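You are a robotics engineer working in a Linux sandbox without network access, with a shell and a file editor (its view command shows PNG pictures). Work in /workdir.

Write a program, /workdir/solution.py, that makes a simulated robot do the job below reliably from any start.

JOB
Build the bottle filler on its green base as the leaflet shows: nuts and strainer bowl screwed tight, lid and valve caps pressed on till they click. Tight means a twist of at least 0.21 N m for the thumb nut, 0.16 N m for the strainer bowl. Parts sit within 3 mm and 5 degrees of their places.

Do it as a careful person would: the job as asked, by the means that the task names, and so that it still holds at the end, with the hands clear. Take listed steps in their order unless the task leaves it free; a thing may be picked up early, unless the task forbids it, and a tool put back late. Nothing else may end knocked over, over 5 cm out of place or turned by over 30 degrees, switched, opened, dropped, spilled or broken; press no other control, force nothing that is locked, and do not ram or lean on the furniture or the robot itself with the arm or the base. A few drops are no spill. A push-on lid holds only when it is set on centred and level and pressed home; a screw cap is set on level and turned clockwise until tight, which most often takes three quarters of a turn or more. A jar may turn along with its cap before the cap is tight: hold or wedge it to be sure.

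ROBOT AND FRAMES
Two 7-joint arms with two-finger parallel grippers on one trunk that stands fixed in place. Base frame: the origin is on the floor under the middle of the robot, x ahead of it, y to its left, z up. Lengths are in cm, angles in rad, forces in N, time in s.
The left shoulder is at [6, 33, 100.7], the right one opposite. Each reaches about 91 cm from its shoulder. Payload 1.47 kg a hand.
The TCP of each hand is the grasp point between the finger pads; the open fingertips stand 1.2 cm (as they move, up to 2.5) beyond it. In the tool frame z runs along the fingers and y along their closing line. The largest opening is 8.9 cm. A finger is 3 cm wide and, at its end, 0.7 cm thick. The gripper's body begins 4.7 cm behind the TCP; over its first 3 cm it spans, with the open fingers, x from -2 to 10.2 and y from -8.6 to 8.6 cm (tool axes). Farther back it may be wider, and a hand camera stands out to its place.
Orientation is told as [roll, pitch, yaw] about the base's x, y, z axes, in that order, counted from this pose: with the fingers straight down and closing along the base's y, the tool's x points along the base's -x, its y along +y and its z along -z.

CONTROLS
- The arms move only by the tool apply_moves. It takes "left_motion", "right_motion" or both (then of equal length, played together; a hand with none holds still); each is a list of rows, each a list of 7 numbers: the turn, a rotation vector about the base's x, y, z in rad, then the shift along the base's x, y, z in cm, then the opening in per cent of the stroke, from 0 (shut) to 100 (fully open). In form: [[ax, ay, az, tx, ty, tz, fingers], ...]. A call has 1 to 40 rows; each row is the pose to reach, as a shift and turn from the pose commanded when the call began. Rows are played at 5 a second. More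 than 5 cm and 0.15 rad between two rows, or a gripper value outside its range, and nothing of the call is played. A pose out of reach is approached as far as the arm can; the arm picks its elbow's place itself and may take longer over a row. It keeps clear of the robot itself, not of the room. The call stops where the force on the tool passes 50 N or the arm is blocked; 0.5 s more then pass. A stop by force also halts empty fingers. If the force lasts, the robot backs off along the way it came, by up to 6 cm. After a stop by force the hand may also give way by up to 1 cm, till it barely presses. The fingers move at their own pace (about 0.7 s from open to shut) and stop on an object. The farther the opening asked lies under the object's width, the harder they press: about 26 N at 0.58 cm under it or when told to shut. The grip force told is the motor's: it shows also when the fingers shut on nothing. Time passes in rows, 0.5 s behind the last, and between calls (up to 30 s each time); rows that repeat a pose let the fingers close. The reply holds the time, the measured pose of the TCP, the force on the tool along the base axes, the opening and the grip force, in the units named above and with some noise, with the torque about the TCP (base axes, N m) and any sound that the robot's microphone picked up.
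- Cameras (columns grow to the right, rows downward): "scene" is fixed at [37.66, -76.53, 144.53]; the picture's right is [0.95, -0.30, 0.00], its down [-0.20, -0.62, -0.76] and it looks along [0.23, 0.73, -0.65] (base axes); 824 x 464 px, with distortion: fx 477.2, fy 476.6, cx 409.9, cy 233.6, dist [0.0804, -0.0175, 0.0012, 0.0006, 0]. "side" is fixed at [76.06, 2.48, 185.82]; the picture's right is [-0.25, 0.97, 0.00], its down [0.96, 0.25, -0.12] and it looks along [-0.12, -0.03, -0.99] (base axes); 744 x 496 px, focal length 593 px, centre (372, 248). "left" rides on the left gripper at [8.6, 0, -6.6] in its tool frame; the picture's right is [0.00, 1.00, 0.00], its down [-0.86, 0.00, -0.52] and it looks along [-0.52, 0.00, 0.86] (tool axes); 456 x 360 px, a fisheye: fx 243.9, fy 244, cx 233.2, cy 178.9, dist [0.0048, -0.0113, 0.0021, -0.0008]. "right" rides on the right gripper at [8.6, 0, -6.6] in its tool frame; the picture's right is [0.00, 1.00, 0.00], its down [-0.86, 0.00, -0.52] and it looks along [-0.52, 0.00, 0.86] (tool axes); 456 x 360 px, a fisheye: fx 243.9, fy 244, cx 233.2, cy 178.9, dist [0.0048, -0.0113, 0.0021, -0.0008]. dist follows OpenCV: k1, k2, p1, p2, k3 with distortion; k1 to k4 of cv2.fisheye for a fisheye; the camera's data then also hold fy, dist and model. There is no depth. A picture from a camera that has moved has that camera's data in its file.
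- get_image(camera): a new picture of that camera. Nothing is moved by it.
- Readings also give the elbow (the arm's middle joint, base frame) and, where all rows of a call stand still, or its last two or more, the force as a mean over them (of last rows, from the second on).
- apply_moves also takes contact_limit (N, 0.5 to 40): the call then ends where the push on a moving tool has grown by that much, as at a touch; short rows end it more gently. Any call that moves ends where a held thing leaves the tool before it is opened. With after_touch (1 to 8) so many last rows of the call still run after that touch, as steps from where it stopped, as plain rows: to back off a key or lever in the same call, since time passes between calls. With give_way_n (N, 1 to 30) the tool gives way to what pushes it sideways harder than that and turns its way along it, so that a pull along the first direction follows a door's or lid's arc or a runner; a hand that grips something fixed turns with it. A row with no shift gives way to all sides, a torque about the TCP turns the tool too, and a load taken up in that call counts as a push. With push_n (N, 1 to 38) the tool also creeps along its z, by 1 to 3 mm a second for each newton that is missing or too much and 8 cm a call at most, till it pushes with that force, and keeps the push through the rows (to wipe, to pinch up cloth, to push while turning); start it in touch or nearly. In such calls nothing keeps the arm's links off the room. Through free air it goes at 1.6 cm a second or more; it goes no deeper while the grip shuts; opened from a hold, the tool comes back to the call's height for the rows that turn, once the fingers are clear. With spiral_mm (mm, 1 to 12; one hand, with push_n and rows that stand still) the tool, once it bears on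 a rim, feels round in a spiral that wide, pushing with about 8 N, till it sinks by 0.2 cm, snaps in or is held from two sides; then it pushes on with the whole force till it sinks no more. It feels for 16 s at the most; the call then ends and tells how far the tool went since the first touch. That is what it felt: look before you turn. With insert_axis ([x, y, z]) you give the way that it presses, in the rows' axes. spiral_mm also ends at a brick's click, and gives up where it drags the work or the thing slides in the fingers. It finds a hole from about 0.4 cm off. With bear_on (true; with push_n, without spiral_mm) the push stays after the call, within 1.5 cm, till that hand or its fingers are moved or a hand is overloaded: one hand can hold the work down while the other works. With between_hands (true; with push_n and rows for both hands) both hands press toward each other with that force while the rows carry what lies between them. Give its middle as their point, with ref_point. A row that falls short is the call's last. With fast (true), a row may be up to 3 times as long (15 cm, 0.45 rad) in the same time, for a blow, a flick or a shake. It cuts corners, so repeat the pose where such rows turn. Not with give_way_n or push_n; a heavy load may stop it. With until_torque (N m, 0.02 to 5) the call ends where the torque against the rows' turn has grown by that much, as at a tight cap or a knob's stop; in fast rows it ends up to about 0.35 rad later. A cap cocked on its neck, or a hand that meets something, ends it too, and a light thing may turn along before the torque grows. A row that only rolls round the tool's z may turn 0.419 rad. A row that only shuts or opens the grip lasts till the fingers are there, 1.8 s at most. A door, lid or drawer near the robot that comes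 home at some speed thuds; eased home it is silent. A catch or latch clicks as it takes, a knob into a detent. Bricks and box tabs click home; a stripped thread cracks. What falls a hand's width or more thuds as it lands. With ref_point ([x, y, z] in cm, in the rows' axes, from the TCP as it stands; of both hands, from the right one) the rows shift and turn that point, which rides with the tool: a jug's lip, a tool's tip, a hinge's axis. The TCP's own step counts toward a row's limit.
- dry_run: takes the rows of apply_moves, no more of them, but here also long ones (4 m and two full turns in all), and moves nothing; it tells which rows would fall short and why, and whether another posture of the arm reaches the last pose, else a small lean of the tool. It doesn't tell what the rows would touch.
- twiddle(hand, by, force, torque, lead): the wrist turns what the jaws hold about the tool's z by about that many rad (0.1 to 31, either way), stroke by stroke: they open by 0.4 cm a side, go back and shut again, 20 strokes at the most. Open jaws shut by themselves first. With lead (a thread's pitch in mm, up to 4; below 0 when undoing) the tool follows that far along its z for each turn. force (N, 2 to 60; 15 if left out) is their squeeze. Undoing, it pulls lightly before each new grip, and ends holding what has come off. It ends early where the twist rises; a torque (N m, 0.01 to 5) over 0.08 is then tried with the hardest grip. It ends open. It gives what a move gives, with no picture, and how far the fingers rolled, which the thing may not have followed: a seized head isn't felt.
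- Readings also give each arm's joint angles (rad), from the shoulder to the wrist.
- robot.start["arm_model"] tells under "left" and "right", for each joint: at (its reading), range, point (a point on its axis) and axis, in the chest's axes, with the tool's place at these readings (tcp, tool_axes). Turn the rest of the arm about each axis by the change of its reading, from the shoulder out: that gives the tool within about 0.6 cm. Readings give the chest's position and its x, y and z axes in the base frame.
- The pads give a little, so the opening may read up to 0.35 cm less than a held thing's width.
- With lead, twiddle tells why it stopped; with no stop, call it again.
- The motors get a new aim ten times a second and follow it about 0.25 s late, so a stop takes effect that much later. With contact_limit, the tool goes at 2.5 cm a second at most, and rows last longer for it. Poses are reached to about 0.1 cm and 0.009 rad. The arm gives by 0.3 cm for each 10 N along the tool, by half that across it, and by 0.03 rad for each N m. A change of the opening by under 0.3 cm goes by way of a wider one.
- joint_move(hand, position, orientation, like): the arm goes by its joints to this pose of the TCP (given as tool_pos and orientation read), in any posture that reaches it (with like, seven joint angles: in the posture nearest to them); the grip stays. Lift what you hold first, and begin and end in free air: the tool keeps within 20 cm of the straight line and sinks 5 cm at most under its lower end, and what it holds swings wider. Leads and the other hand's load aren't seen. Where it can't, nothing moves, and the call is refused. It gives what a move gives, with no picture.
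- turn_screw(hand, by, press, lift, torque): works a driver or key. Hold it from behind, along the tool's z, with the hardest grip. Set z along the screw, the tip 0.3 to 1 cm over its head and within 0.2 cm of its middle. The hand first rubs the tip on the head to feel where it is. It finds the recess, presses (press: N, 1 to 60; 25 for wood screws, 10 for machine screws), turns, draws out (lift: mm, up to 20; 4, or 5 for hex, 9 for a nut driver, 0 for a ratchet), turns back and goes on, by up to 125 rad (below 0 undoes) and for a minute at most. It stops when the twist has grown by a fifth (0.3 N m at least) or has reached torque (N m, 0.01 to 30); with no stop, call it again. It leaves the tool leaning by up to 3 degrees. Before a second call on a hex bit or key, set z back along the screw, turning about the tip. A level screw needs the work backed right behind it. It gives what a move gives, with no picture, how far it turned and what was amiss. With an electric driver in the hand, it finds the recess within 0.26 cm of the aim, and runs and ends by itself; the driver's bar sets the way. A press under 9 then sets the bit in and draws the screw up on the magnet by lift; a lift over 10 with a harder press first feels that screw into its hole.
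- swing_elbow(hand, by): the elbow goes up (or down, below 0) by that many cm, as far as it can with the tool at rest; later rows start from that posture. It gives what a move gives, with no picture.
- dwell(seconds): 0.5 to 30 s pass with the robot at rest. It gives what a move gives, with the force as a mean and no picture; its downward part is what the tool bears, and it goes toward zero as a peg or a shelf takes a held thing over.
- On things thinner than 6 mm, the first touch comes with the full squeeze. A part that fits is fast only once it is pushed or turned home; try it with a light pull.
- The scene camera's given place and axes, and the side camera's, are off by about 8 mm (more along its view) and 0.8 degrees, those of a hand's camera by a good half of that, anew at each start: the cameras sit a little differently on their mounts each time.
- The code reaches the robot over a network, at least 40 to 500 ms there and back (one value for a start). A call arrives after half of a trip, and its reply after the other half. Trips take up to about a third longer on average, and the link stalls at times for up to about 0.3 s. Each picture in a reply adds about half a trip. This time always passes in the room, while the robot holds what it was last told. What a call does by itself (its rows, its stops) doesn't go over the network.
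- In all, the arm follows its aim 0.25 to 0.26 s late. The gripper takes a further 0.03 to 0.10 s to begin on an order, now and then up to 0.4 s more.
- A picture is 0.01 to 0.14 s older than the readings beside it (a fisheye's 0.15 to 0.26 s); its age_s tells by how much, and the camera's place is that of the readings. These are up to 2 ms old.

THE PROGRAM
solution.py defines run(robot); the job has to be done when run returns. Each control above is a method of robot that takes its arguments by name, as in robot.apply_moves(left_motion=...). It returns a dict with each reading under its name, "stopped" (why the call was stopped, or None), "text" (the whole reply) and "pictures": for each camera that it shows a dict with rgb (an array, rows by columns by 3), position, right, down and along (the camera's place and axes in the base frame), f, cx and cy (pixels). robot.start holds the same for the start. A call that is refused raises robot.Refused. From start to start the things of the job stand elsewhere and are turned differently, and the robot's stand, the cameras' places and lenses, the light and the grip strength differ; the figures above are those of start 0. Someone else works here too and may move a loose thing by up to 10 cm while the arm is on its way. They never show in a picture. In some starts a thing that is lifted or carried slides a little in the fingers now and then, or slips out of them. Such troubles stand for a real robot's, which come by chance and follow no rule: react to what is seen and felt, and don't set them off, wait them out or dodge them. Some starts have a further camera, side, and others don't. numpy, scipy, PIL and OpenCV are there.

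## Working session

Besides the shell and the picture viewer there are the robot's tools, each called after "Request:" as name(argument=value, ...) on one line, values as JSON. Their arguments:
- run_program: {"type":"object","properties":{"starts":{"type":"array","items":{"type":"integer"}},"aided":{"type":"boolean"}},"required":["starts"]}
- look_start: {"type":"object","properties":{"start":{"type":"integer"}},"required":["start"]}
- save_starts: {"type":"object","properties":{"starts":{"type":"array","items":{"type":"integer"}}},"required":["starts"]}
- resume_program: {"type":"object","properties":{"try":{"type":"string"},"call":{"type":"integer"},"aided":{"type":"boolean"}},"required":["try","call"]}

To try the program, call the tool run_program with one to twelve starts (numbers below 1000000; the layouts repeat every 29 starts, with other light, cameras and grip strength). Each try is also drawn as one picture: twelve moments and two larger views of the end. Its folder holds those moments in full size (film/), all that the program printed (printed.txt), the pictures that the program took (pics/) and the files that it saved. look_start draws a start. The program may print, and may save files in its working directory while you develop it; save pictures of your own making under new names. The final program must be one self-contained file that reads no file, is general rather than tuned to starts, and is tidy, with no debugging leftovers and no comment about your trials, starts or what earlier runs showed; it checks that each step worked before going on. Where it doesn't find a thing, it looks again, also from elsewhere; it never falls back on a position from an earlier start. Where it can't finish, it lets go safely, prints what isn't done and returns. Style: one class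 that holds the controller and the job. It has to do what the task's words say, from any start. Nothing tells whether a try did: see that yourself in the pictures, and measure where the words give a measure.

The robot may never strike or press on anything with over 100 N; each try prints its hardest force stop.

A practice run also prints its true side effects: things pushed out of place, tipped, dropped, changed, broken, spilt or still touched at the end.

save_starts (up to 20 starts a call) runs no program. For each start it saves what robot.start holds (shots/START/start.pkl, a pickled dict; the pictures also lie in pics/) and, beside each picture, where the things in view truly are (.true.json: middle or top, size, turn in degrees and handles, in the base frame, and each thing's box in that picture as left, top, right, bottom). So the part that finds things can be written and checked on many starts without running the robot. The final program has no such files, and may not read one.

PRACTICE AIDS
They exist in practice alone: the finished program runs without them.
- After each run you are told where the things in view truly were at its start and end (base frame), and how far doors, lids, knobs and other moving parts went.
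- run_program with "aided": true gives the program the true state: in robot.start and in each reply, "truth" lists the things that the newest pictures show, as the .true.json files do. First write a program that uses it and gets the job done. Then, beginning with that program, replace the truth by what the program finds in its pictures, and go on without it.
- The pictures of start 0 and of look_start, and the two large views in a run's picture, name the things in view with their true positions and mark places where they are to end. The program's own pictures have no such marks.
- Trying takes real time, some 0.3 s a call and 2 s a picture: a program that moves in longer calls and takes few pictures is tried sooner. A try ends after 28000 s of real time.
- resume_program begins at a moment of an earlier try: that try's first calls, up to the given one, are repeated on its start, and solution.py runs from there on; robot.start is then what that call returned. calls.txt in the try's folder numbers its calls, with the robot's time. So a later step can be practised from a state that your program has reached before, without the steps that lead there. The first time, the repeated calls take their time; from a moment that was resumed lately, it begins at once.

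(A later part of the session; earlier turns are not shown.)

```bash
cd /workdir && sed -n 291,540p src/b_see.py
```

```text
        def score(at, yaw, thin=1):
            turn = frame(turn=(0, 0, yaw))
            inner, outer = at[:, None] + place(turn, core[::thin]), at[:, None, None] + place(turn, halo[:, ::thin])
            hits = total = most = 0
            for view, clear, colour in masks:
                inside, around = self.project(view, inner), self.project(view, outer)
                shown = self.pick_pixels(clear, inside).mean(1)
                weight = shown / np.linalg.norm(at - self.eye(view)[:3, 3], axis=1) ** 4
                spill = self.pick_pixels(colour, around).all(1).mean(1)
                hits = hits + weight * (self.pick_pixels(colour, inside).mean(1) - spill)
                total, most = total + weight * shown, np.maximum(most, shown)
            return hits / (total + 1e-12) * np.minimum(1, most / (0.4 if sort is LEAFLET else 0.7))

        rough = np.array([score(grid, yaw, len(core) // 12 | 1) for yaw in yaws[::2]])
        turns, rough = np.array(yaws[::2])[rough.argmax(0)], rough.max(0)
        found = []
        while rough.max() > 0.4 and len(found) < 6:
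            best = rough.argmax()
            close = np.linalg.norm(grid - grid[best], axis=1) < max(1.6 * sort.solids[0, 3], 0.5 * sort.solids[0, 4])
            at = grid[close][np.argsort(-rough[close])[:80]]
            tried = [yaw for yaw in yaws if abs(yaw - turns[best]) < 7]
            fine = np.array([score(at, yaw) for yaw in tried])
            row = fine.max(1).argmax()
            found.append((fine.max(), frame(at[fine[row] > fine.max() - 0.02].mean(0), (0, 0, tried[row]))))
            rough[close] = 0
        return sorted(found, key=lambda spot: -spot[0])

    def candidates(self, views, sort, count):
        """The likeliest poses of such things standing on the bench, each with a score from colour and edges."""
        rest = resting(sort, sort.leans[0])
        if sort.turns is None:
            yaws = (0,)
        else:
            yaws = np.arange(-33, 34, 3) if sort.width is None else np.arange(-90, 90, 3)
        found = []
        for score, spot in self.spots(views, sort, rest, yaws)[:count]:
            if score < 0.45:
                break
            nearest = sorted(views, key=lambda view: np.linalg.norm(self.eye(view)[:2, 3] - spot[:2, 3]))[:3]
            for turn in (0, 180) if sort is MANIFOLD else (0,):
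                result = self.fit_standing(nearest, new_thing(sort, spot @ frame(turn=(0, 0, turn)) @ rest))
                self.note("candidate", sort.name, score, result)
                if result.agree > 0.4 and score + result.agree > (1.65 if sort is MANIFOLD else 1.1):
                    found.append((score + 2 * result.agree, result.pose))
        return found

    def find(self, views, sort, count):
        """Adds things of this sort from the views until count of them are known. Says whether they are."""
        def wanted():
            return count - len(self.all_of(sort))

        found = self.candidates(views, sort, wanted() + 1) if wanted() else []
        for _, pose in sorted(found, key=lambda candidate: -candidate[0]):
            inside = place(pose, np.vstack([sort.core, sort.solids[:, :3]]))
            if wanted() and all(distance(other.kind.solids, place(inverse(other.pose), inside)).min() > -0.3
                                for other in self.things):
                self.things.append(new_thing(sort, pose))
        return not wanted()

    def all_of(self, sort, built=None):
        return [thing for thing in self.things if thing.kind is sort and built in (None, thing.built)]

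    # ---------------------------------------------------------------- finding what has fallen

    def backdrop(self, view, sort):
        """For every third pixel: how far it sees until it meets something known, and whether that is a thing
        against which this sort would stand out by its colour."""
        eye, ground = self.eye(view)[:3, 3], self.ground(view)[1::3, 1::3]
        colour, plain = view.colours[sort.colour][1::3, 1::3], view.lit[1::3, 1::3].copy()
        covers = self.covers(view)
        shares = [np.where(self.on_bench(ground), 0, 1e-6)]
        for solids, pose in covers:
            back = inverse(pose)
            share = blocked(solids, place(back, eye), place(back, ground).reshape(-1, 3), 0.15)
            shares.append(share.reshape(colour.shape))
        front = np.argmax(shares, 0)
        own = np.sort(2 * sort.half)[1:].prod() * (view.lens["f"] / 3 / (eye[2] - self.bench)) ** 2
        for index, share in enumerate(shares):
            shown = (front == index) & (share > 0) & plain
            allowed = 0.2 * shown.sum() + min(own, 0.3 * shown.sum()) if index else 0.04 * shown.sum()
            if colour[shown].sum() > allowed or (index and covers[index - 1][0] is LEAFLET.solids):
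                plain &= cv2.dilate(shown.astype(np.uint8), np.ones((3, 3))) == 0
        return np.linalg.norm(ground - eye, axis=2) * (1 - np.max(shares, 0)), plain

    def colour_votes(self, views, sort, points):
        """How far the views agree that there is something of this sort's colour at each point, from -1 to 1."""
        votes, count = 0, 1
        for view in views:
            colour = view.colours[sort.colour]
            depth, plain = self.backdrop(view, sort)
            pixels = self.project(view, points)
            third = (pixels - 1) / 3
            seen = self.pick_pixels(plain, third) & self.pick_pixels(view.lit, pixels)
            seen &= np.linalg.norm(points - self.eye(view)[:3, 3], axis=-1) < self.pick_pixels(depth, third) + 0.3
            votes, count = votes + seen * self.pick_pixels(cv2.blur(2.0 * colour - 1, (3, 3)), pixels), count + seen
        return votes / count

    def guesses(self, views, sort):
        """Rough poses, at any height and lean, in which such a thing fills what the views show of its colour.
        Each comes with its score, and with whether it is one of the thing's rests."""
        corner, step = np.array([FRONT - 6, -WALL, self.bench - 0.75]), 0.5
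        grid = corner + step * np.moveaxis(np.indices((100, 240, 52)), 0, -1)
        votes = self.colour_votes(views, sort, grid)
        votes[:, :, 0] = -1
        shell = sort.shell[:120]
        inner, outer = (shell[:, :3] + by * shell[:, 3:] - sort.middle for by in (-0.25, 0.8))

        def score(turns, middles):
            def at(points):
                cells = np.rint((points @ turns.transpose(0, 2, 1) + (middles - corner)[:, None]) / step).astype(int)
                return votes.flat[np.ravel_multi_index(np.moveaxis(cells, -1, 0), votes.shape, mode="clip")]

            weight = np.clip(turns[:, 2] @ shell[:, 3:].T + (0 if sort.colour in ("white", "steel") else 1.2), 0, 1)
            filled = (at(inner) * weight).sum(1) / (0.5 * weight.sum(1) + 10)
            return filled - np.maximum(at(outer), 0).mean(1) - 0.01 * (middles[:, 2] - self.bench)

        def rests(count):
            angles = np.column_stack([self.random.choice(sort.leans, count), 360 * self.random.random(count)])
            return angles, Rotation.from_euler("yz", angles, degrees=True).as_matrix()

        def pose_of(turn, middle):
            return nudge([*middle, *Rotation.from_matrix(turn).as_rotvec()]) @ frame(-sort.middle)

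        odds, found = np.maximum(votes, 1e-3).ravel() ** 6, []
        turns = np.vstack([rests(15000)[1], Rotation.random(15000, self.random).as_matrix()])
        middles = grid.reshape(-1, 3)[self.random.choice(len(odds), len(turns), p=odds / odds.sum())]
        middles -= (turns @ inner[self.random.integers(len(inner), size=len(turns)), :, None])[..., 0]
        scores = score(turns, middles)
        for _ in range(5):
            near = np.linalg.norm(middles - middles[scores.argmax()], axis=1) < 1 + sort.half.max()
            turn, middle, rank = turns[near], middles[near], scores[near]
            scores[near] = -9
            for spread in 0.75 ** np.arange(7):
                kept = self.random.choice(np.argsort(-rank)[:25], 1500)
                noise = spread * self.random.normal(size=(1500, 6))
                turn = Rotation.from_rotvec(noise[:, :3] * 0.8 / (2 + sort.half.max())).as_matrix() @ turn[kept]
                middle = middle[kept] + 0.6 * noise[:, 3:]
                rank = score(turn, middle)
            best, turn, middle = rank.max(), turn[rank.argmax()], middle[rank.argmax()]
            found += [(best, pose_of(turn * flip, middle), False) for flip in FLIPS[:2 if sort.turns is None else 4]]
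            angles, turn = rests(12000)
            middle = middle + self.random.normal(size=(len(turn), 3)) * (0.3 + sort.half.max() / 15)
            rank, (lean, yaw) = score(turn, middle), angles.T
            bins = lean + yaw // 30 * (sort.turns is not None or lean % 180 > 0)
            for index in (np.where(bins == each, rank, -9).argmax() for each in np.unique(bins)):
                found.append((rank[index], pose_of(turn[index], middle[index]), True))
        best = max(guess[0] for guess in found)
        return sorted((guess for guess in found if guess[0] > max(0.1, 0.6 * best)), key=lambda guess: -guess[0])

    def ends_swapped(self, views, thing, pose):
        """Whether the views show the thing's shaded hollow and its plain floor at the other ends than this pose."""
        sort, votes = thing.kind, 0.0
        face = np.vstack([outline(sort.solids[0], 0, -inset, 0.3) for inset in (0.6, 0.8, 1.4)])
        for view in views:
            eye = place(inverse(pose), self.eye(view)[:3, 3]) - sort.middle
            facing = eye[2] / np.linalg.norm(eye)
            end = place(pose, face + UP * sort.height * (facing > 0))
            shown = self.in_sight(view, end, thing)
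            if abs(facing) > 0.4 and shown.mean() > 0.9:
                shading = self.pick_pixels(view.tone, self.project(view, end[shown])).std(0).mean()
                votes += facing * np.log(0.01 + shading / sort.shading)
        return votes < 0

    def fit_guess(self, views, sort, pose, at_rest):
        """Fits a rough pose to the pictures. A rest keeps its lean, and lies on the bench if it comes near it."""
        thing, leaning = new_thing(sort, pose), 0.15 * (not at_rest)
        turning = 0.15 * (sort.turns is not None or 1 < lean_of(pose) < 179)
        doubt = np.array([0.4, 0.4, 0.4, leaning, leaning, turning])
        pose = self.fit(views, thing, doubt).pose
        if sort.shading and self.ends_swapped(views, thing, pose):
            pose = pose @ frame((0, 0, sort.height), (180, 0, 0))
        over_bench = place(pose, sort.skin)[:, 2].min() - self.bench
        if at_rest and over_bench < 0.5:
            pose, doubt[2] = shifted(pose, -over_bench * UP), 0
        if sort.turns is None:
            pose = frame(pose[:3, 3], (0, lean_of(pose), np.degrees(np.arctan2(pose[1, 2], pose[0, 2]))))
        return self.fit(views, thing, 0.6 * doubt, start=pose)

    def oddness(self, thing, pose):
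        """How much it speaks against a pose that the thing would float, sink into something or topple there.
        It may well stand in the hollow of another thing, unless that one has its colour and is what shows."""
        sort = thing.kind
        gaps = self.gaps(pose, sort.solids, sort.skin, thing)
        is_mistaken = any(other is not thing and other.kind.colour == sort.colour and gap_to(other, sort, pose) < 0
                          for other in self.things)
        gap = gaps.min() if is_mistaken else min(gaps[0], max(gaps.min(), -0.55))
        topple = min(abs(lean_of(pose) - lean) for lean in sort.leans)
        return 0.3 * max(0.0, abs(gap) - 0.25) + 0.004 * max(0.0, topple - 45)

    def depth_in(self, thing, pose):
        """How far the thing has to be lifted from this pose to be free of what it stands in."""
        lifts = np.arange(0, 7, 0.5)
        gaps = [self.gaps(shifted(pose, UP * lift), thing.kind.solids, thing.kind.skin, thing).min() for lift in lifts]
        return lifts[np.argmax(np.array(gaps) > -0.3)]

    def find_anyhow(self, views, thing):
        """The fit that the views bear out best for a missed thing, however it lies, if there is one."""
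        sort, tried, found = thing.kind, {False: [], True: []}, []
        on_rims = [new_thing(sort, shifted(seat.pose, UP * seat.depth * share))
                   for seat in thing.missed.seats if seat.depth for share in (0.5, 1)]
        on_rims = [(0.5, self.fit_shifted(views, caught).pose, False) for caught in on_rims]
        for score, pose, at_rest in self.guesses(views, sort) + on_rims:
            alike = (np.abs(step_to(pose, other) * (2, 2, 2, 1, 1, 1)).max() < 0.5 for other in tried[at_rest])
            if not any(alike):
                tried[at_rest].append(pose)
                result = self.fit_guess(views, sort, pose, at_rest)
                worth = result.agree + 0.07 * at_rest - self.oddness(thing, result.pose)
                weight = (worth + 0.2 * score - 0.67) * np.sqrt(max(result.count - 80, 0))
                found.append(Record(pose=result.pose, worth=worth, weight=weight, sure=weight > 6))
                self.note("candidate", found[-1].__dict__.update(agree=result.agree, count=result.count, score=score))
        found.sort(key=lambda find: -find.weight)
        self.results = found
        self.note("anyhow", thing.kind.name, len(found), *found[:1], *[find.weight for find in found[:1]])
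        return [Record(**vars(find), sunk=self.depth_in(thing, find.pose)) for find in found[:1] if find.weight > 1]

    # ---------------------------------------------------------------- calibration

    def calibrate(self, views):
        """Finds the base's pose, how each camera really sits on its hand, and how far the arms disagree."""
        base, mount, matches = self.base, self.mount, []
        for view in views:
            result = self.fit([view], base, np.array([0.7, 0.7, 0.7, 0, 0, 0.01]))
            result = self.fit([view], base, np.array([0.2, 0.2, 0.3, 0.01, 0.01, 0.01]), start=result.pose)
            self.note('view', view.hand, result)
            if result.agree > 0.5 and result.count > 60:
                edges = self.visible_edges(view, base, result.pose)
                matches.append((view, edges, *self.match_edges(view, edges, result.pose, 2)))

        def misses(values):
            base.pose = frame(values[:3], (0, 0, values[3]))
            self.mount = {"left": mount["left"] @ nudge(values[4:10]), "right": mount["right"] @ nudge(values[10:16])}
            self.arm_error = dict(zip(HANDS, (values[16:], -values[16:])))
            parts = [values[4:] / ([1.0, 1.0, 1.0, 0.02, 0.02, 0.02] * 2 + [0.3] * 3)]
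            for view, edges, found, across, good in matches:
                parts.append(((self.project(view, place(base.pose, edges[:, :3])) - found) * across).sum(1)[good])
            return np.concatenate(parts)

        values = np.array([*base.pose[:3, 3], yaw_of(base.pose)] + [0.0] * 15)
        sizes = [1.0] * 4 + [1.0, 1.0, 1.0, 0.02, 0.02, 0.02] * 2 + [1.0] * 3
        for scale in (3.0, 0.6, 0.5, 0.5):
            values = least_squares(misses, values, loss="cauchy", f_scale=scale, x_scale=sizes).x
            misses(values)
            matches = [(view, edges, *self.match_edges(view, edges, base.pose, 2)) for view, edges, *_ in matches]
        self.bench = values[2]
        self.note('calibration', values, np.median(np.abs(misses(values))))
        return all(sum(match[0].hand == hand for match in matches) >= 3 for hand in HANDS)
```

```bash
cd /workdir && cat src/c_move.py
```

```text
    # ---------------------------------------------------------------- reach and clearance

    def spare_reach(self, hand, pose):
        """How much farther from the shoulder the arm could hold this pose."""
        wrist = place(pose, WRIST) - self.shoulder[hand]
        along = wrist @ pose[:3, 2]
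        return 64.9 - np.hypot(along, np.sqrt(wrist @ wrist - along ** 2) - WRIST_OFFSET)

    def forearm(self, hand, pose):
        """The forearm's axes, with x along it, when the arm holds this pose with its elbow on top."""
        wrist = place(pose, WRIST) - self.shoulder[hand]
        out = wrist * (1, 1, 0)
        out -= (out @ pose[:3, 2]) * pose[:3, 2]
        wrist -= WRIST_OFFSET * out / np.linalg.norm(out)
        span = np.linalg.norm(wrist)
        dip = np.arccos(min(1.0, (span ** 2 + 347) / (70.2 * span))) + 0.22 - np.arcsin(wrist[2] / span)
        return frame(turn=np.degrees([0, dip, np.arctan2(wrist[1], wrist[0])]))

    def wrist_room(self, hand, pose):
        """How far the wrist is, in rad, from its stop and from lying straight, where it would flip over."""
        tool = self.forearm(hand, pose).T @ pose
        return min(0.3 * abs(tool[1, 2]) - tool[2, 2], 2.95 - abs(np.arctan2(tool[0, 1], tool[0, 0])))

    def wrist_gap(self, hand, pose):
        """How near the wrist's housing, which stands out beside the tool's axis, comes to anything."""
        turn = yaw_of(inverse(pose) @ self.forearm(hand, pose))
        housing = pose @ frame(WRIST, (-90, 0, turn))
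        return self.gaps(housing, np.array([HOUSING], float), hull(HOUSING)).min()

    def within_reach(self, hand, pose, spare):
        inward = (self.shoulder[hand] - pose[:3, 3]) * (1, 1, 0)
        inward /= np.linalg.norm(inward)
        for _ in range(4):
            lack = spare - self.spare_reach(hand, pose)
            if lack <= 0:
                break
            pose = shifted(pose, inward * lack)
        return pose

    @staticmethod
    def bounds(things):
        """The middles and the half sizes of upright boxes round the things, as columns."""
        poses = np.array([thing.pose for thing in things]).reshape(-1, 4, 4)
        sizes = np.array([(thing.kind.middle, thing.kind.half) for thing in things]).reshape(-1, 2, 3, 1)
        return poses[:, :3, :3] @ sizes[:, 0] + poses[:, :3, 3:], np.abs(poses[:, :3, :3]) @ sizes[:, 1]

    def gaps(self, pose, solids, points, skip=None, within=3.0, among=None):
        """The distances from a body at this pose to the bench and its wall, and to each thing near it."""
        points, back = pose[:3, :3] @ points.T + pose[:3, 3:], inverse(pose)
        low, high = points.min(1), points.max(1)
        gaps = [min(low[2] - self.bench, WALL - high[1])]
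        things = [thing for thing in among or self.things if thing is not skip]
        middles, halves = self.bounds(things)
        halves += within
        overlaps = ((middles + halves)[..., 0] > low) & ((middles - halves)[..., 0] < high)
        for index in np.flatnonzero(overlaps.all(1)):
            thing, near = things[index], (np.abs(points - middles[index]) < halves[index]).all(0)
            if near.any():
                local = (points[:, near].T - thing.pose[:3, 3]) @ thing.pose[:3, :3]
                gap = distance(thing.kind.solids, local).min()
                if gap < within:
                    gap = min(gap, distance(solids, place(back @ thing.pose, thing.kind.skin)).min())
                gaps.append(gap)
        return np.array(gaps)

    def clearance(self, hand, pose, load=None):
        """How near the hand, its wrist and its load would come to anything at this pose. A load may shift
        in the fingers, so it needs more room than the hand."""
        thing, opening = (load.thing, round(load.width, 1)) if load else (None, self.opening[hand])
        gap = min(self.gaps(pose, *hand_shape(opening), thing).min(), self.wrist_gap(hand, pose))
        if thing is None:
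            return gap
        return min(max(gap, 3 * gap - 2), self.gaps(pose @ load.grip, thing.kind.solids, thing.kind.skin, thing).min())

    # ---------------------------------------------------------------- moving

    def call(self, control, **arguments):
        """Calls the robot and keeps track of what the hand holds."""
        reply = self.reading = getattr(self.robot, control)(**arguments)
        self.snapped |= bool(re.search(r"heard:.*(snap|click)", reply["text"]))
        if self.held:
            hand, thing = self.held.hand, self.held.thing
            thing.pose = self.measured(hand) @ self.held.grip
            if "left the tool" in reply["text"] or reply[hand + "_grip_width"] < self.held.width - 0.5:
                self.lose_held()
        return reply

    def lose_held(self):
        """Gives up a thing that has slipped out. Until it is found, the hand keeps off the spot where it fell."""
        held, thing, self.held = self.held, self.held.thing, None
        print("The", thing.kind.name, "slipped out of the fingers.")
        self.note("slipped", thing)
        thing.missed = Record(near=thing.pose[:2, 3], seats=[held.origin, held.seat])
        thing.pose, thing.trace = shifted(thing.pose, UP * (self.bench - thing.pose[2, 3])), None
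        self.lose_aim(held.hand)
        self.grip(held.hand, held.width + SPREAD)
        self.rise(held.hand, 3.0 + thing.kind.height - thing.kind.hold_above)

    @staticmethod
    def miss(thing):
        thing.missed = Record(near=thing.pose[:2, 3], seats=[new_seat(thing.pose, thing.sunk)])

    def lose_aim(self, hand):
        self.aim[hand], self.samples[hand] = self.measured(hand), 1

    def mind_elbow(self, hand, poses):
        """The left elbow may swing out toward the wall as the hand moves and turns. Lifts it back if need be,
        and says how many of these rows may be played before it has to be read again."""
        def room():
            return max(2.5, WALL - 11 - self.reading["left_elbow"][1])

        if hand == "right":
            return len(poses)
        path = [self.aim[hand]] + poses
        shifts = np.diff([place(pose, WRIST) for pose in path], axis=0)
        turns = np.linalg.norm([step_to(a, b)[:3] for a, b in zip(path, poses)], axis=1)
        swings = np.maximum(0, 0.6 * shifts[:, 1] + 0.3 * np.linalg.norm(shifts, axis=1) + 3 * turns).cumsum()
        if room() < min(7.0, swings[-1]):
            self.note("elbow", self.reading["left_elbow"], self.measured(hand))
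            self.call("swing_elbow", hand=hand, by=10)
            self.note("elbow", self.reading["left_elbow"], self.measured(hand), self.reading["left_joint angles"])
        return max(1, np.count_nonzero(swings <= room()))

    def play(self, hand, poses, **options):
        """Plays the poses as rows. Says whether they were played to their end with nothing lost."""
        held = self.held
        while poses:
            count = self.mind_elbow(hand, poses[:22])
            if held is not self.held:
                return False
            part, poses = poses[:count], poses[count:]
            rows = [[*step_to(self.aim[hand], pose).tolist(), 100 * self.opening[hand] / STROKE] for pose in part]
            reply = self.call("apply_moves", **{hand + "_motion": rows}, **options)
            if reply["stopped"] or "out of reach" in reply["text"] or held is not self.held:
                self.lose_aim(hand)
                return False
            self.aim[hand] = part[-1]
        return True

    def settle(self, hand, pose):
        """Comes to rest at a pose nearby, and learns from the reading what pose is really commanded."""
        if not self.play(hand, between(self.aim[hand], pose, 1.0) + [pose]):
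            return False
        self.samples[hand] = min(self.samples[hand] + 1, 5)
        self.aim[hand] = stepped(pose, step_to(pose, self.measured(hand)) / self.samples[hand])
        return True

    def grip(self, hand, opening):
        self.opening[hand] = round(float(np.clip(opening, 0, STROKE)), 2)
        self.play(hand, [self.aim[hand]] * 2)

    def lower(self, hand, pose, force, pace=0.4):
        """Goes straight to the pose until it meets something. Says whether the way was free."""
        return self.play(hand, between(self.aim[hand], pose, pace) + [pose], contact_limit=force)

    def rise(self, hand, by):
        """Goes straight up, or with an empty hand along its fingers' way out. Where the arm is too short for
        that, an empty hand leans; else it stops lower."""
        start = self.aim[hand]
        yaw, tilt, roll = tool_angles(start)
        out, leans = (UP, [0]) if self.held else (way_out(start), range(0, 22, 3))
        goals = [tool_frame(start[:3, 3] + out * by, yaw, tilt + lean, roll) for lean in leans]
        goals += [shifted(start, out * less) for less in np.arange(by, 0, -0.2)]
        goal = next((goal for goal in goals if self.spare_reach(hand, goal) > 0.3), start)
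        return self.play(hand, between(start, goal, 1.2) + [goal])

    def drop_risk(self, thing, points):
        """A measure of the harm if the thing fell from these points: the higher, the farther it bounces,
        most of all off other things; and it is lost past the bench's edge or behind the base."""
        middles, halves = self.bounds([other for other in self.things if other is not thing])
        over = (np.abs(points[..., None, :2] - middles[:, :2, 0]) < halves[:, :2, 0] + 1.5).all(-1).any(-1)
        x, y, z = np.moveaxis(points, -1, 0)
        bounce = 1 + 0.28 * (z - self.bench)
        past_edge, behind = ndtr((FRONT + 1 - x) / bounce), ndtr((x - FRONT - 24) / bounce) * (y < 20)
        return (0.015 + 0.08 * over) * bounce + past_edge + 0.5 * behind

    def ways(self, hand, start, goal, spare, load):
        """Ways to the goal, as lists of corners, the cheapest first. A load is carried low for as long as it
        can be, and is raised beside its goal."""
        def corner(pose, at, level):
            return self.within_reach(hand, shifted(pose, np.append(at, level) - pose[:3, 3]), spare)

        here, there, ways = start[:2, 3], goal[:2, 3], [[]]
        for level in np.arange(min(start[2, 3], goal[2, 3]), self.bench + 44, 3.0):
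            ends = (start, here, max(level, start[2, 3])), (goal, there, max(level, goal[2, 3]))
            over = [corner(*end) for end in ends]
            ways += [over[:1], over[1:], over]
            for aside in ((-6, 0), (-11, 0), (-20, 0), (6, 0), (0, 7), (0, -7), (3, 24), (3, -24)):
                near = [corner(pose, at + aside, z) for pose, at, z in ends]
                ways += [[over[0], near[0], over[1]], [over[0], near[1], over[1]], [over[0], *near, over[1]],
                         [near[0], over[1]], near]
        for aside in BESIDE if load else ():
            beside = there + aside
            tops = [(corner(goal, beside, z), corner(goal, there, z)) for z in goal[2, 3] + np.array([0, 2, 4, 7])]
            for z in start[2, 3] + np.array([0, 1.6, 3.5, 6, 9]):
                low, lanes = corner(start, here, z), [corner(start, (x, here[1]), z) for x in LANES]
                for foot in (corner(pose, beside, z) for pose in (start, goal)):
                    bends = lanes + [corner(foot, (x, foot[1, 3]), z) for x in LANES]
                    leads = [[low]] + [[low, bend] for bend in bends]
                    ways += [[*lead, foot, *top] for lead in leads for top in tops]
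        ways = [[start, *way, goal] for way in ways]
        corners = np.array([way + [goal] * (7 - len(way)) for way in ways])[..., :3, 3]
        legs = np.diff(corners, axis=1)
        lengths = np.linalg.norm(legs, axis=2)
        if load:
            first = corners[:, :-1] + place(start @ load.grip, load.thing.kind.middle) - start[:3, 3]
            risks = [self.drop_risk(load.thing, first + share * legs) for share in np.arange(0.05, 1, 0.1)]
            lengths *= 1 + 20 * np.mean(risks, 0)
        costs = (lengths + 0.5 * (lengths > 0)).sum(1) + corners[..., 2].max(1) + 1000 * (corners[:, 1:, 0].min(1) < 38)
        return [ways[index] for index in np.argsort(costs)]

    def route(self, hand, start, goal, load, any_way=False):
        """The poses along the best way, or just any way, that is clear and within reach, or None."""
        spare = min(2.0, self.spare_reach(hand, start), self.spare_reach(hand, goal))
        room = min(0.2, self.wrist_room(hand, start), self.wrist_room(hand, goal)) - 0.05
        ends = [(pose[:3, 3], self.clearance(hand, pose, load)) for pose in (start, goal)]
        known = {}

        def is_clear(pose, margin):
            needed = min([margin] + [gap - 0.25 + 0.25 * np.linalg.norm(pose[:3, 3] - at) for at, gap in ends])
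            return self.wrist_room(hand, pose) > room and self.clearance(hand, pose, load) > needed

        def leg_is_clear(a, b, margin):
            key = a.tobytes(), b.tobytes(), margin
            if key not in known:
                poses = [a] if a is b else between(a, b, min(1.5, 1.5 * margin), 0.07)
                known[key] = all(is_clear(self.within_reach(hand, poses[index], spare), margin)
                                 for index in self.random.permutation(len(poses)))
            return known[key]

        ways = self.ways(hand, start, goal, spare, None if any_way else load)
        margins = (2.7, 2.0, 1.0, 0.6) if load else (2.0, 1.0, 0.6)
        if any_way:
            ways, margins = [ways[index] for index in self.random.permutation(len(ways))], margins[-1:]
        for margin in margins:
            for way in ways:
                if all(leg_is_clear(a, b, margin) for a, b in chain(zip(way, way), zip(way, way[1:]))):
                    path = [start]
                    for a, b in zip(way, way[1:]):
                        if np.abs(a - b).max() > 1e-6:
                            for pose in between(a, b, 3.0 if load else 4.4):
                                path += between(path[-1], self.within_reach(hand, pose, spare), 4.8, 0.148)
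                            path.append(path[-1])
                    return path[1:]
        return None

    def travel(self, hand, goal):
        """Takes the empty hand to the goal, rising first if it is hemmed in. Says whether it got there."""
        path = self.route(hand, self.aim[hand], goal, None)
        if path is None and self.clearance(hand, self.aim[hand]) < 2 and self.rise(hand, 3.0):
            path = self.route(hand, self.aim[hand], goal, None)
        return path is not None and self.play(hand, path) and self.settle(hand, goal)

    def rest_pose(self, hand):
        return tool_frame(self.shoulder[hand] * (1, 1.4, 0) + (51, 0, self.bench + 30), 180)

    def is_twisted(self, hand, limit):
        """Whether the wrist has flipped over, or the elbow has wandered so far from its place on top of the arm."""
        _, _, swivel, _, roll, bend, _ = self.reading[hand + "_joint angles"]
        return abs(swivel) > limit or abs(roll) > 2 or bend < 0

    def straighten(self, hand):
        """Goes to the rest pose by the joints, which brings the elbow back on top."""
        self.call("joint_move", hand=hand, position=self.rest_pose(hand)[:3, 3].tolist(),
                  orientation=[0, 0, np.pi], like=[0, 0.2, 0, 1.7, 0, 1.7, 0])
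        self.lose_aim(hand)

    def park(self, hand):
        goal = self.rest_pose(hand)
        if np.linalg.norm(goal[:3, 3] - self.aim[hand][:3, 3]) < 3:
            return
        there = self.travel(hand, goal)
        if not there:
            self.rise(hand, 3.0)
            self.travel(hand, self.within_reach(hand, tool_frame([*self.aim[hand][:2, 3], goal[2, 3]], 180), 6.0))
            if self.clearance(hand, shifted(self.aim[hand], -6 * UP)) < 2:
                raise RuntimeError(f"the {hand} hand can't get clear")
        if not there or self.is_twisted(hand, 0.4):
            self.straighten(hand)

    def take_over(self, hand, opening):
        """Clears the bench for one hand, and makes that hand ready."""
        self.park(other_hand(hand))
        if self.is_twisted(hand, 0.8):
            self.park(hand)
        self.opening[hand] = round(opening, 2)

    # ---------------------------------------------------------------- looking about

    def look_at(self, hand, target, yaw=180, away=34.0, slant=26, high=0.08, taken=()):
        """A picture of a point from the clear and reachable place that is nearest to a yaw and a tilt, and
        unlike those of the pictures taken; or None."""
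        self.take_over(hand, STROKE)
        options = [(turn, tilt) for turn in range(90, 271, 30) for tilt in (15, 25, 35, 45, 55)]
        for turn, tilt in sorted(options, key=lambda option: abs(option[0] - yaw) + 2 * abs(option[1] - slant)):
            pose = tool_frame((0, 0, 0), turn, tilt)
            eye = pose @ self.mount[hand]
            pose = shifted(pose, target - place(eye, (0, -high * away, away)))
            is_new = all(np.linalg.norm(step_to(view.told, pose)[:3]) > 0.3 for view in taken)
            at_ease = self.spare_reach(hand, pose) > 2 and self.wrist_room(hand, pose) > 0.22
            if is_new and at_ease and self.clearance(hand, pose) > 2.5 and self.travel(hand, pose):
                return self.look(hand)
        return None

    def look_round(self, target, away):
        """Pictures of a point from above and, at a slant, from three sides."""
        hand, views = "left" if target[1] > 0 else "right", []
        for yaw, slant, high in ((180, 25, 0.08), (90, 55, 0.25), (180, 55, 0.25), (270, 55, 0.25)):
            views += filter(None, [self.look_at(hand, target, yaw, away, slant, high, views)])
        return views

    def sweep(self, yaw):
        """Pictures that cover the bench."""
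        views = []
        for hand, side, targets in (("left", 1, ((62, 34), (77, 28), (78, 4), (60, 2))),
                                    ("right", -1, ((62, -40), (66, -22), (78, -6)))):
            views += [self.look_at(hand, np.array([x, y, self.bench]), 180 + side * (yaw - 180)) for x, y in targets]
        return [view for view in views if view]

    def search(self, views, wanted):
        """Finds things in the views, and sweeps the bench from other sides for those that don't show."""
        for yaw in (None, 120, 240, 180):
            if yaw:
                views[:] = self.sweep(yaw)
            lacking = [sort.name for sort, count in wanted if not self.find(views, sort, count)]
            if not lacking:
                return
        raise RuntimeError("can't find the " + ", ".join(lacking))

    def fill_rack(self):
        rack = self.all_of(RACK)[0]
        self.things += [new_thing(sort, rack.pose @ frame(at), sunk) for sort, at, sunk in RACK_SLOTS]

    def close_views(self, higher):
        """Pictures of the base from near by, with both hands and from all sides."""
        views = []
        for hand, side in (("right", -1), ("left", 1)):
            self.take_over(hand, STROKE)
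            for x, y, z, yaw, tilt in ((0, 11, 16, -90, 30), (0, 7, 13, -10, 25), (-4.5, 7, 14, 60, 0),
                                       (-6.5, 5, 16, 120, -20)):
                at = place(self.base.pose, (x - higher, side * y, z + higher))
                if self.travel(hand, tool_frame(at, 180 + side * yaw, tilt)):
                    views.append(self.look(hand))
        return views

    def survey(self):
        """Calibrates the cameras and finds everything on the bench."""
        for hand in HANDS:
            self.straighten(hand)
        views, close = self.sweep(180), []
        self.search(views, [(BASE, 1), (RACK, 1)])
        self.base = self.all_of(BASE)[0]
        self.fill_rack()
        for higher in (0, 2, 4):
            close += self.close_views(higher)
            before, calibrated = self.arm_error, self.calibrate(views + close)
            for hand in HANDS:
                self.aim[hand] = shifted(self.aim[hand], self.arm_error[hand] - before[hand])
            if calibrated:
                break
        else:
            raise RuntimeError("can't calibrate the cameras")
        self.things = [self.base]
        self.search(views, [(LEAFLET, 1), (RACK, 1)])
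        self.fill_rack()
        self.search(views, LOOSE)

    def take_stock(self, view):
        """Marks the loose things near by that this view doesn't show where they were."""
        for thing in self.things:
            if not thing.built and not thing.missed and np.linalg.norm(step_to(self.eye(view), thing.pose)[3:]) < 40:
                share = self.colour_share(view, thing, thing.pose)
                if share is not None and share < 0.2 and self.confirm([view], thing) is None:
                    self.note("missed", thing, share)
                    self.miss(thing)

    def confirm(self, views, thing, by_edges_alone=0.68):
        """The fit of a thing near where it is thought to be, if edges and colour bear it out."""
        result = self.fit_shifted(views, thing)
        shares = [self.colour_share(view, thing, result.pose) for view in views]
        share = max((share for share in shares if share is not None), default=0.0)
        self.note("confirm", thing, result, share)
        return result if result.agree > (0.52 if share > 0.35 else by_edges_alone) else None

    def find_in_seats(self, views, thing):
        """The fits of a missed thing in those holders where it may be and where the views show it."""
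        found = []
        for seat in thing.missed.seats:
            sunken = new_thing(thing.kind, seat.rest, seat.depth + seat.drop)
            result = self.confirm(views, sunken, 1.0) if seat.depth else None
            if result and np.linalg.norm(result.pose[:2, 3] - seat.pose[:2, 3]) < 1.2:
                found.append(Record(pose=result.pose, sunk=sunken.sunk, worth=result.agree + 0.15,
                                    sure=result.agree > 0.7))
        return found

    def look_near(self, thing, at, away):
        """Looks for a missed thing round a point. Gives its likeliest pose, if any, and says if that is sure."""
        views = self.look_round(np.clip(at, (FRONT + 5, -WALL, self.bench + 2), (FRONT + 30, WALL, np.inf)), away)
        for view in views:
            self.take_stock(view)
        self.note("CASE", thing, len(views))
        self.checkpoint()
        return self.best_find(views, thing, at) if views else None

    def best_find(self, views, thing, at):
        found = self.find_in_seats(views, thing)
        if not any(find.sure for find in found):
            found += self.find_anyhow(views, thing)
        for find in found:
            find.middle = place(find.pose, thing.kind.middle)
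            find.sure &= np.linalg.norm(find.middle - at) < 9
        return max(found, key=lambda find: find.worth, default=None)

    def places_to_look(self, thing):
        """Where a missed thing may be: on top of what stood under it, on the bench there, or farther and farther off."""
        near, level = thing.missed.near, self.bench + thing.kind.height / 3
        middles, halves = self.bounds([other for other in self.things if not other.missed])
        under = (np.abs(near - middles[:, :2, 0]) < halves[:, :2, 0] + 0.5).all(1)
        top = (middles + halves)[under, 2].max(initial=level)
        others = sorted(((x, y) for x in (59, 79) for y in (-40, -14, 12, 36)), key=lambda at: np.linalg.norm(at - near))
        return np.array([(*near, top)] * int(top > level + 6) + [(*at, level) for at in [near] + others])

    def look_for(self, thing):
        """Looks for a missed thing. What shows only faintly, or at the edge of the pictures, is looked at again."""
        for at in self.places_to_look(thing):
            found = self.look_near(thing, at, 27.0)
            for away in (22.0, 31.0):
                if found and not found.sure:
                    before, thing.pose = found, found.pose
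                    found = self.look_near(thing, found.middle, away)
                    if found and np.linalg.norm((found.middle - before.middle)[:2]) < 0.7:
                        found.sure = True
            if found and found.sure:
                thing.pose, thing.sunk, thing.missed = found.pose, found.sunk, None
                return
        raise RuntimeError("can't find the " + thing.kind.name)

    def find_missed(self):
        while any(thing.missed for thing in self.things):
            thing = next(thing for thing in self.things if thing.missed)
            self.look_for(thing)
            self.note("found", thing)
```

```bash
cd /workdir && sed -n 1,330p src/d_job.py
```

```text
    # ---------------------------------------------------------------- choosing grasps

    @staticmethod
    def grasps(thing, seat):
        """Tool poses in the thing's frame that suit how it rests now and how it is to rest, each with its width
        and a price, the cheapest first. A thing that has fallen over is built in only once it stands again.
        Just to get it into the open, it may also be taken by a thinner part or by its ends."""
        sort, leans, found = thing.kind, np.array([lean_of(thing.pose), lean_of(seat.pose)]), []
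        end, solids, any_hold = np.eye(4), sort.solids.copy(), not seat.depth and np.ptp(leans) < 40
        if leans.max() > 45 and seat.depth and sort is not SPOUT:
            return []
        if leans.max() > 150:
            end, solids[:, 2], leans = frame((0, 0, sort.height), (180, 0, 0)), sort.height - solids[:, 2], 180 - leans
        for index, solid in enumerate(solids):
            _, y, middle, radius, _, half, _ = solid
            if index and not (any_hold and y == 0 and half > 0.65 and abs(middle - sort.middle[2]) < 5):
                continue
            if leans.max() < 45 or sort.is_bar:
                low = middle + max(0.3 - half, half - 2.2) if index or end[2, 2] < 0 else sort.hold_above
                options = grasps_from_above(solid, low, seat.depth > 0)
            else:
                deepest = min(sort.width / 2 - 0.35 + 1.7 * np.cos(np.radians(sort.leans[1])), 1.3)
                options = grasps_from_aside(solid, 0.3 + seat.depth if leans.min() < 45 else -9.0, leans, deepest)
            found += [(end @ grasp, 2 * radius, price + 8 * bool(index)) for grasp, price in options
                      if not index or distance(solids, pad_points(grasp, 2 * radius) + (0, radius, 0)).min() > -0.02]
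        if leans[0] > 45 and (sort.is_bar or (any_hold and sort in (NUT, CAP, STRAINER))):
            found += [(grasp, 2 * solids[0, 5], price) for grasp, price in grasps_by_the_ends(sort.solids[0])]
        return sorted(found, key=lambda option: option[2])

    @staticmethod
    def headroom(thing, pose, tool):
        """How far the open hand has to rise until its fingertips are clear of the thing's top."""
        tips = place(tool, hand_shape(thing.kind.width + SPREAD)[1])[:, 2].min()
        return place(pose, thing.kind.skin)[:, 2].max() - tips + 1.0

    def stance_cost(self, hand, thing, pose, depth, grasp, width):
        """How awkward it is for the open hand to stand round the thing at this pose and to rise from there."""
        tool, before = pose @ grasp, thing.pose
        most_roll, least_tilt = (55, -50) if thing.kind.is_bar else (32, -40)
        if abs(tool[2, 1]) > np.sin(np.radians(most_roll)) or tool[2, 2] > -0.1:
            return np.inf
        yaw, tilt, roll = tool_angles(tool)
        spare = min(self.spare_reach(hand, shifted(tool, UP * up)) for up in (0, depth + 0.8))
        if abs(yaw - 180) > 130 or abs(roll) > most_roll or tilt < least_tilt or spare < 0.5:
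            return np.inf
        room, apart = self.wrist_room(hand, tool), abs(tool[1, 3] - self.rest_pose(other_hand(hand))[1, 3])
        if room < 0.12 or apart < 27 or self.wrist_gap(hand, tool) < 1:
            return np.inf
        rise = way_out(tool) * max(depth + 0.8, self.headroom(thing, pose, tool))
        spare = min(spare, self.spare_reach(hand, shifted(tool, rise)))
        cost = 0.5 * max(0.0, 3 - spare) ** 2 + 50 * max(0.0, 0.35 - room) ** 2
        cost += abs(yaw - 180) / 300 + (roll / 10) ** 2
        thing.pose = pose
        for share in (0, 0.35, 0.7, 1):
            gaps = self.gaps(shifted(tool, rise * share), *hand_shape(width + SPREAD))
            cost += (np.maximum(0, 1.8 - gaps) ** 2).sum() / (1 + 3 * share) if gaps.min() > 0.1 else np.inf
            if np.isinf(cost):
                break
        thing.pose = before
        return cost

    def lift_off(self, thing, tool):
        """The shift that takes the open hand from this pose to where it waits over the thing."""
        return way_out(tool) * max(3.0, self.headroom(thing, thing.pose, tool))

    def can_get_to(self, hand, thing, tool, opening):
        goal = self.within_reach(hand, shifted(tool, self.lift_off(thing, tool)), 0.5)
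        return self.route(hand, self.rest_pose(hand), goal, Record(thing=None, width=opening), any_way=True) is not None

    def can_carry(self, plan):
        hand, thing = plan.hand, plan.thing
        start = self.within_reach(hand, shifted(thing.pose, UP * (thing.sunk + 1.5)) @ plan.grasp, 0.3)
        goal = shifted(plan.seat.pose @ plan.turn, UP * (plan.seat.depth + 0.8)) @ plan.grasp
        load = Record(thing=thing, grip=inverse(plan.grasp), width=plan.width)
        return (self.can_get_to(hand, thing, thing.pose @ plan.grasp, plan.width + SPREAD)
                and self.route(hand, start, goal, load, any_way=True) is not None)

    def plan(self, thing, seat, whim, known):
        """The cheapest way to take the thing and put it in the seat, or None. A whim varies the choice.
        known keeps the costs of stances from one call to the next."""
        sort, options = thing.kind, []
        yaws = np.arange(0, 360, 10) if sort.turns is None else np.unique((90 + np.array(sort.turns + (180,))) % 360)
        turn, spins = (yaws[None] - yaws[:, None]) % 360, np.array([frame(turn=(0, 0, yaw)) for yaw in yaws])

        def stances(hand, pose, depth, grasps, width):
            key = hand, pose.tobytes(), grasps[0].tobytes()
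            if key not in known:
                known[key] = np.array([self.stance_cost(hand, thing, pose, depth, grasp, width) for grasp in grasps])
            return known[key]

        def first_sound(limit):
            options.sort(key=lambda option: option.cost)
            while options and options[0].cost < limit:
                option = options.pop(0)
                if self.can_carry(option):
                    return option
            return None

        for grasp, width, price in self.grasps(thing, seat):
            best = first_sound(price + 4)
            if best:
                return best
            grasps = spins @ grasp
            for hand in HANDS:
                take = stances(hand, thing.pose, thing.sunk, grasps, width)
                if np.isinf(take.min()):
                    continue
                cost = price + take[:, None] + stances(hand, seat.pose, seat.depth, grasps, width)
                cost += np.minimum(turn, 360 - turn) / 300
                cost += whim * sum(self.random.random(shape) for shape in (1, (len(yaws), 1), len(yaws)))
                if sort.turns is not None:
                    cost[~np.isin(turn, sort.turns)] = np.inf
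                i, k = np.unravel_index(cost.argmin(), cost.shape)
                options.append(Record(thing=thing, hand=hand, grasp=grasps[i], width=width, seat=seat, cost=cost[i, k],
                                      turn=frame(turn=(0, 0, turn[i, k]))))
        return first_sound(np.inf)

    def free_spots(self, thing, rest):
        """Other places on the bench, well apart, with room for the thing resting so; the near ones first."""
        spots, chosen = [], []
        for x in np.arange(FRONT + 6, FRONT + 16, 3.0):
            for y in np.arange(-52.5, 44, 2.5):
                pose = frame((x, y, self.bench)) @ rest
                room = min(self.gaps(pose, thing.kind.solids, thing.kind.skin, thing, 5.0)[1:], default=5.0)
                away = np.linalg.norm(pose[:2, 3] - thing.pose[:2, 3])
                is_change = away > 4 or abs(lean_of(rest) - lean_of(thing.pose)) > 30
                if room > 2.0 and (x < 62 or abs(y) > 24) and is_change:
                    spots.append((away + 30 * max(0.0, 5 - room) + 10 * (x < FRONT + 8), pose))
        for _, pose in sorted(spots, key=lambda spot: spot[0]):
            if all(np.linalg.norm(pose[:2, 3] - other[:2, 3]) > 7 for other in chosen):
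                chosen.append(pose)
        return chosen

    def better_seats(self, thing):
        """Where a thing can go that can't be built in from where it is: upright if it can be, else lying in
        the open, from where it can be stood up, or at least into the open. The hand can't turn a bar all the
        way; it is set on an edge from which it settles on its bottom."""
        sort, lean = thing.kind, lean_of(thing.pose)
        if sort is SPOUT:
            for slot in self.all_of(RACK)[0].pose @ [frame(at) for part, at, _ in RACK_SLOTS if part is SPOUT]:
                if all(np.linalg.norm(other.pose[:3, 3] - slot[:3, 3]) > 2 for other in self.all_of(SPOUT)):
                    yield new_seat(slot, 6.0)
        elif lean < 125:
            yield from (new_seat(spot) for spot in self.free_spots(thing, np.eye(4))[:8])
        if sort.is_bar and lean > 45:
            turn = np.array([72, 0, 0] if lean > 150 else [0, 40, 0])
            for spot, yaw, side in product(self.free_spots(thing, np.eye(4))[:8], (0, 180), (1, -1)):
                rest = spot @ frame(turn=(0, 0, yaw))
                yield new_seat(rest @ tipped(sort, side * turn), topples_to=rest)
        for rest in (resting(sort, each) for each in sort.leans[1:]):
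            if lean > max(30, lean_of(rest) - 45):
                yaws = (0,) if lean_of(rest) > 179 else (0, 180) if sort.is_bar else (90, -90, 180)
                spots = [self.free_spots(thing, frame(turn=(0, 0, yaw)) @ rest)[:8] for yaw in yaws]
                yield from (new_seat(spot) for spot in chain(*zip(*spots)))

    def leads_on(self, thing, stop, seat, flattest):
        """Whether the thing could get from this stop to its seat, by way of stops where it leans no more than this."""
        before, (thing.pose, thing.sunk) = (thing.pose, thing.sunk), (stop.rest, stop.depth)
        plan = seat and lean_of(stop.rest) < 45 and self.plan(thing, seat, 0.0, {})
        plan = plan or self.next_move(thing, seat, 0.0, flattest)
        thing.pose, thing.sunk = before
        return plan is not None

    def next_move(self, thing, seat, whim, flattest=180):
        """A plan that takes the thing to a stop on its way to its seat, or to standing in the open; or None."""
        known = {}
        for stop in self.better_seats(thing):
            lean = lean_of(stop.rest)
            plan = lean <= flattest and self.plan(thing, stop, whim, known)
            if plan and ((seat is None and lean < 45) or self.leads_on(thing, stop, seat, lean - 20)):
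                return plan
        return None

    def slides(self, thing):
        """How the thing has room to be pushed: the point touched, the heading, the length and the pose it ends in.
        A long thing turns when it is pushed near an end."""
        sort, pose, is_lying = thing.kind, thing.pose, 45 < lean_of(thing.pose) < 135
        index = 2 if is_lying and not sort.is_bar else 1
        middle, axis = place(pose, sort.middle), pose[:3, index] * (1, 1, 0) * sort.half[index]
        least = min(0.3, self.gaps(pose, sort.solids, sort.skin, thing).min()) - 0.1
        for length, turn, end in product((2.5, 5, 8, 12), range(0, 360, 90 if is_lying or sort.turns else 30), (0, 1, -1)):
            heading, pivot = np.degrees(np.arctan2(axis[1], axis[0])) + turn, middle - 0.45 * end * axis
            if not end:
                poses = [shifted(pose, toward(heading) * by) for by in np.linspace(0, length, 9)]
            elif turn % 180 == 90 and length < sort.half[index] > 4:
                angle = end * (180 - turn) / 90 * np.degrees(np.arctan(0.87 * length / sort.half[index]))
                poses = [frame(pivot, (0, 0, by)) @ frame(-pivot) @ pose for by in np.linspace(0, angle, 9)]
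            else:
                continue
            is_free = all(self.gaps(each, sort.solids, sort.skin, thing).min() > least for each in poses)
            if is_free and place(poses[-1], sort.middle)[0] > FRONT + 4:
                yield middle + 0.7 * end * axis, heading, length, poses[-1]

    def push_stances(self, thing, at, heading):
        """Priced poses of a shut hand, behind this point of the thing or over it, for a stroke with this heading."""
        way, heights = toward(heading), place(thing.pose, thing.kind.skin)[:, 2]
        sides = [(level, -way) for level in heights.min() + np.array([0.3, PLATE + 0.3]) if level < heights.max() - 0.6]
        rolls = thing.kind.turns is None and abs(np.cross(way, thing.pose[:3, 2])[2]) > 0.5
        if np.ptp(heights) < 4 and not rolls:
            sides.append((heights.max(), UP))
        for turn, tilt, (level, back) in product(range(0, 360, 15), range(-15, 76, 15), sides):
            tool = frame((*at[:2], level), (0, 0, heading + turn)) @ top_grasp(0, 0, tilt)
            hands = [hand for hand in HANDS if self.spare_reach(hand, tool) > -thing.kind.half.max() - 3]
            while hands and self.gaps(tool, *hand_shape(0), among=[thing])[1:].min(initial=1) < 0.35:
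                tool = shifted(tool, 0.2 * back)
            for hand in hands:
                yield Record(hand=hand, start=tool, on_top=back is UP, price=level + 3 * (turn % 90 > 0))

    def plan_push(self, thing, seat):
        """A stroke of the shut fingers after which the thing can be taken, or None."""
        known = {}
        for at, heading, length, result in self.slides(thing):
            key, stroke = (at.tobytes(), heading), toward(heading) * (length + 0.4)
            options = [Record(stance=stance, stroke=stroke, result=result, cost=stance.price)
                       for stance in known.get(key, self.push_stances(thing, at, heading))]
            for share in np.linspace(1, 0, 2 + int(length / 2)):
                for option in options:
                    option.cost += 0.3 * self.stance_cost(option.stance.hand, thing, shifted(thing.pose, share * stroke),
                                                          0.0, inverse(thing.pose) @ option.stance.start, -SPREAD)
                options = [option for option in options if option.cost < np.inf]
            known[key] = [option.stance for option in options]
            best = next((option for option in sorted(options, key=lambda option: option.cost)
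                         if self.can_get_to(option.stance.hand, thing, option.stance.start, 0.0)), None)
            if best and self.leads_on(thing, new_seat(result), seat, 180):
                return best
        return None

    # ---------------------------------------------------------------- taking and putting

    def pick(self, plan):
        """Looks at the thing from above, grips it and lifts it. Says whether the hand holds it."""
        hand, thing, expected = plan.hand, plan.thing, plan.thing.pose
        above = self.lift_off(thing, expected @ plan.grasp)
        self.take_over(hand, plan.width + SPREAD)
        if not self.travel(hand, self.within_reach(hand, shifted(expected @ plan.grasp, above), 0.5)):
            return False
        view = self.look(hand)
        self.take_stock(view)
        seen = None if thing.missed else self.confirm([view], thing)
        if seen is None:
            self.miss(thing)
            return False
        thing.pose = seen.pose
        self.note("pick", hand, thing)
        if any(other.missed for other in self.things) or np.abs(step_to(expected, thing.pose)[3:]).max() > 1.0:
            return False
        pose = thing.pose @ plan.grasp
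        over = self.within_reach(hand, shifted(pose, above), 0.3)
        if not (self.settle(hand, over) and self.lower(hand, pose, 8, 0.5)):
            self.rise(hand, above[2])
            return False
        self.settle(hand, pose)
        if not self.take_hold(plan):
            self.grip(hand, plan.width + SPREAD)
            self.rise(hand, above[2])
            return False
        self.rise(hand, thing.sunk + 1.5)
        thing.sunk = 0.0
        return self.held is not None

    def take_hold(self, plan):
        """Shuts the fingers on the thing. Says whether their opening and a picture show it held as planned."""
        hand, thing, pose = plan.hand, plan.thing, plan.thing.pose
        self.grip(hand, plan.width - 0.9)
        width, view = self.reading[hand + "_grip_width"], self.look(hand)
        _, turn, _, x, _, z = step_to(np.eye(4), inverse(self.tool(view)) @ pose @ plan.grasp)
        self.held = Record(thing=thing, hand=hand, grip=nudge([x, 0, z, 0, turn, 0]) @ inverse(plan.grasp),
                           width=width, seat=plan.seat, origin=new_seat(pose, thing.sunk))
        seen = self.fit_held(view)
        self.note("gripped", width, self.reading[hand + "_finger_force"], thing, seen)
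        if abs(width - plan.width + 0.1) > 0.35 or (seen.agree < 0.52 and seen.count > 30):
            self.held = None
            return False
        thing.pose = self.tool(view) @ self.held.grip
        thing.trace = self.traced(view, thing, seen.pose)
        return True

    def fit_held(self, view, slide=0.0, turn=0.04):
        """Fits the held thing, which can only slide and turn between the pads, near this much lower down."""
        thing, tool = self.held.thing, self.tool(view)
        axes = tool @ frame((0, 0, fingertip(self.held.width) - 0.7))
        doubt = np.array([0.35, 0.02, 0.3, 0, turn, 0] if slide else [0.2, 0.02, 0.25, 0, turn, 0])
        return self.fit([view], thing, doubt, axes, shifted(tool @ self.held.grip, -slide * UP), loyal=0.08)

    def check_grip(self):
        """Measures how the thing sits in the fingers now, by the plainest change that the picture bears out.
        Says whether that is as before."""
        held = self.held
        view = self.look(held.hand)
        result, turned = self.fit_held(view, turn=0.0), self.fit_held(view)
        self.note("turned", result.agree, turned.agree, step_to(self.tool(view) @ held.grip, turned.pose) * (57, 57, 57, 1, 1, 1))
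        if turned.agree > result.agree + 0.07:
            result = turned
        if result.agree < 0.68:
            slid = [self.fit_held(view, slide, turn) for turn in (0.0, 0.12) for slide in np.arange(0.01, 3.2, 0.4)]
            best = max(slid, key=lambda fit: fit.agree)
            result = best if best.agree > result.agree + 0.08 else result
        grip = inverse(self.tool(view)) @ result.pose
        change = step_to(held.grip, grip)
        self.note("held", held.thing, self.reading[held.hand + "_grip_width"], change * (57, 57, 57, 1, 1, 1), result.agree)
        if result.agree < 0.4 or (np.linalg.norm(change[3:]) < 0.2 and np.linalg.norm(change[:3]) < 0.04):
            return True
        held.grip, held.thing.pose = grip, result.pose
        return False

    def carry(self, hand, pose):
        """Carries the held thing to a pose. It may slide on the way, so the grip is checked before each
        narrow stretch, and those are gone by feel. Says whether it got there."""
        path = None
        for _ in range(9):
            if not self.check_grip() or path is None:
                path = self.route(hand, self.aim[hand], pose @ inverse(self.held.grip), self.held)
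            done = False
            if path:
                near = np.array([self.clearance(hand, step, self.held) < 2.5 for step in [self.aim[hand]] + path])
                narrow = near[:-1] | near[1:]
                head = np.append(narrow, False).argmin()
                tail = head + np.append(narrow[head:], True).argmax()
                done = self.play(hand, path[:head], contact_limit=6) and self.play(hand, path[head:tail])
                path = path[tail:]
            if done and not path:
                return True
            if not done:
                path = None
                if not self.held or not self.rise(hand, 1.5):
                    break
        return False

    def seating(self, seat):
```

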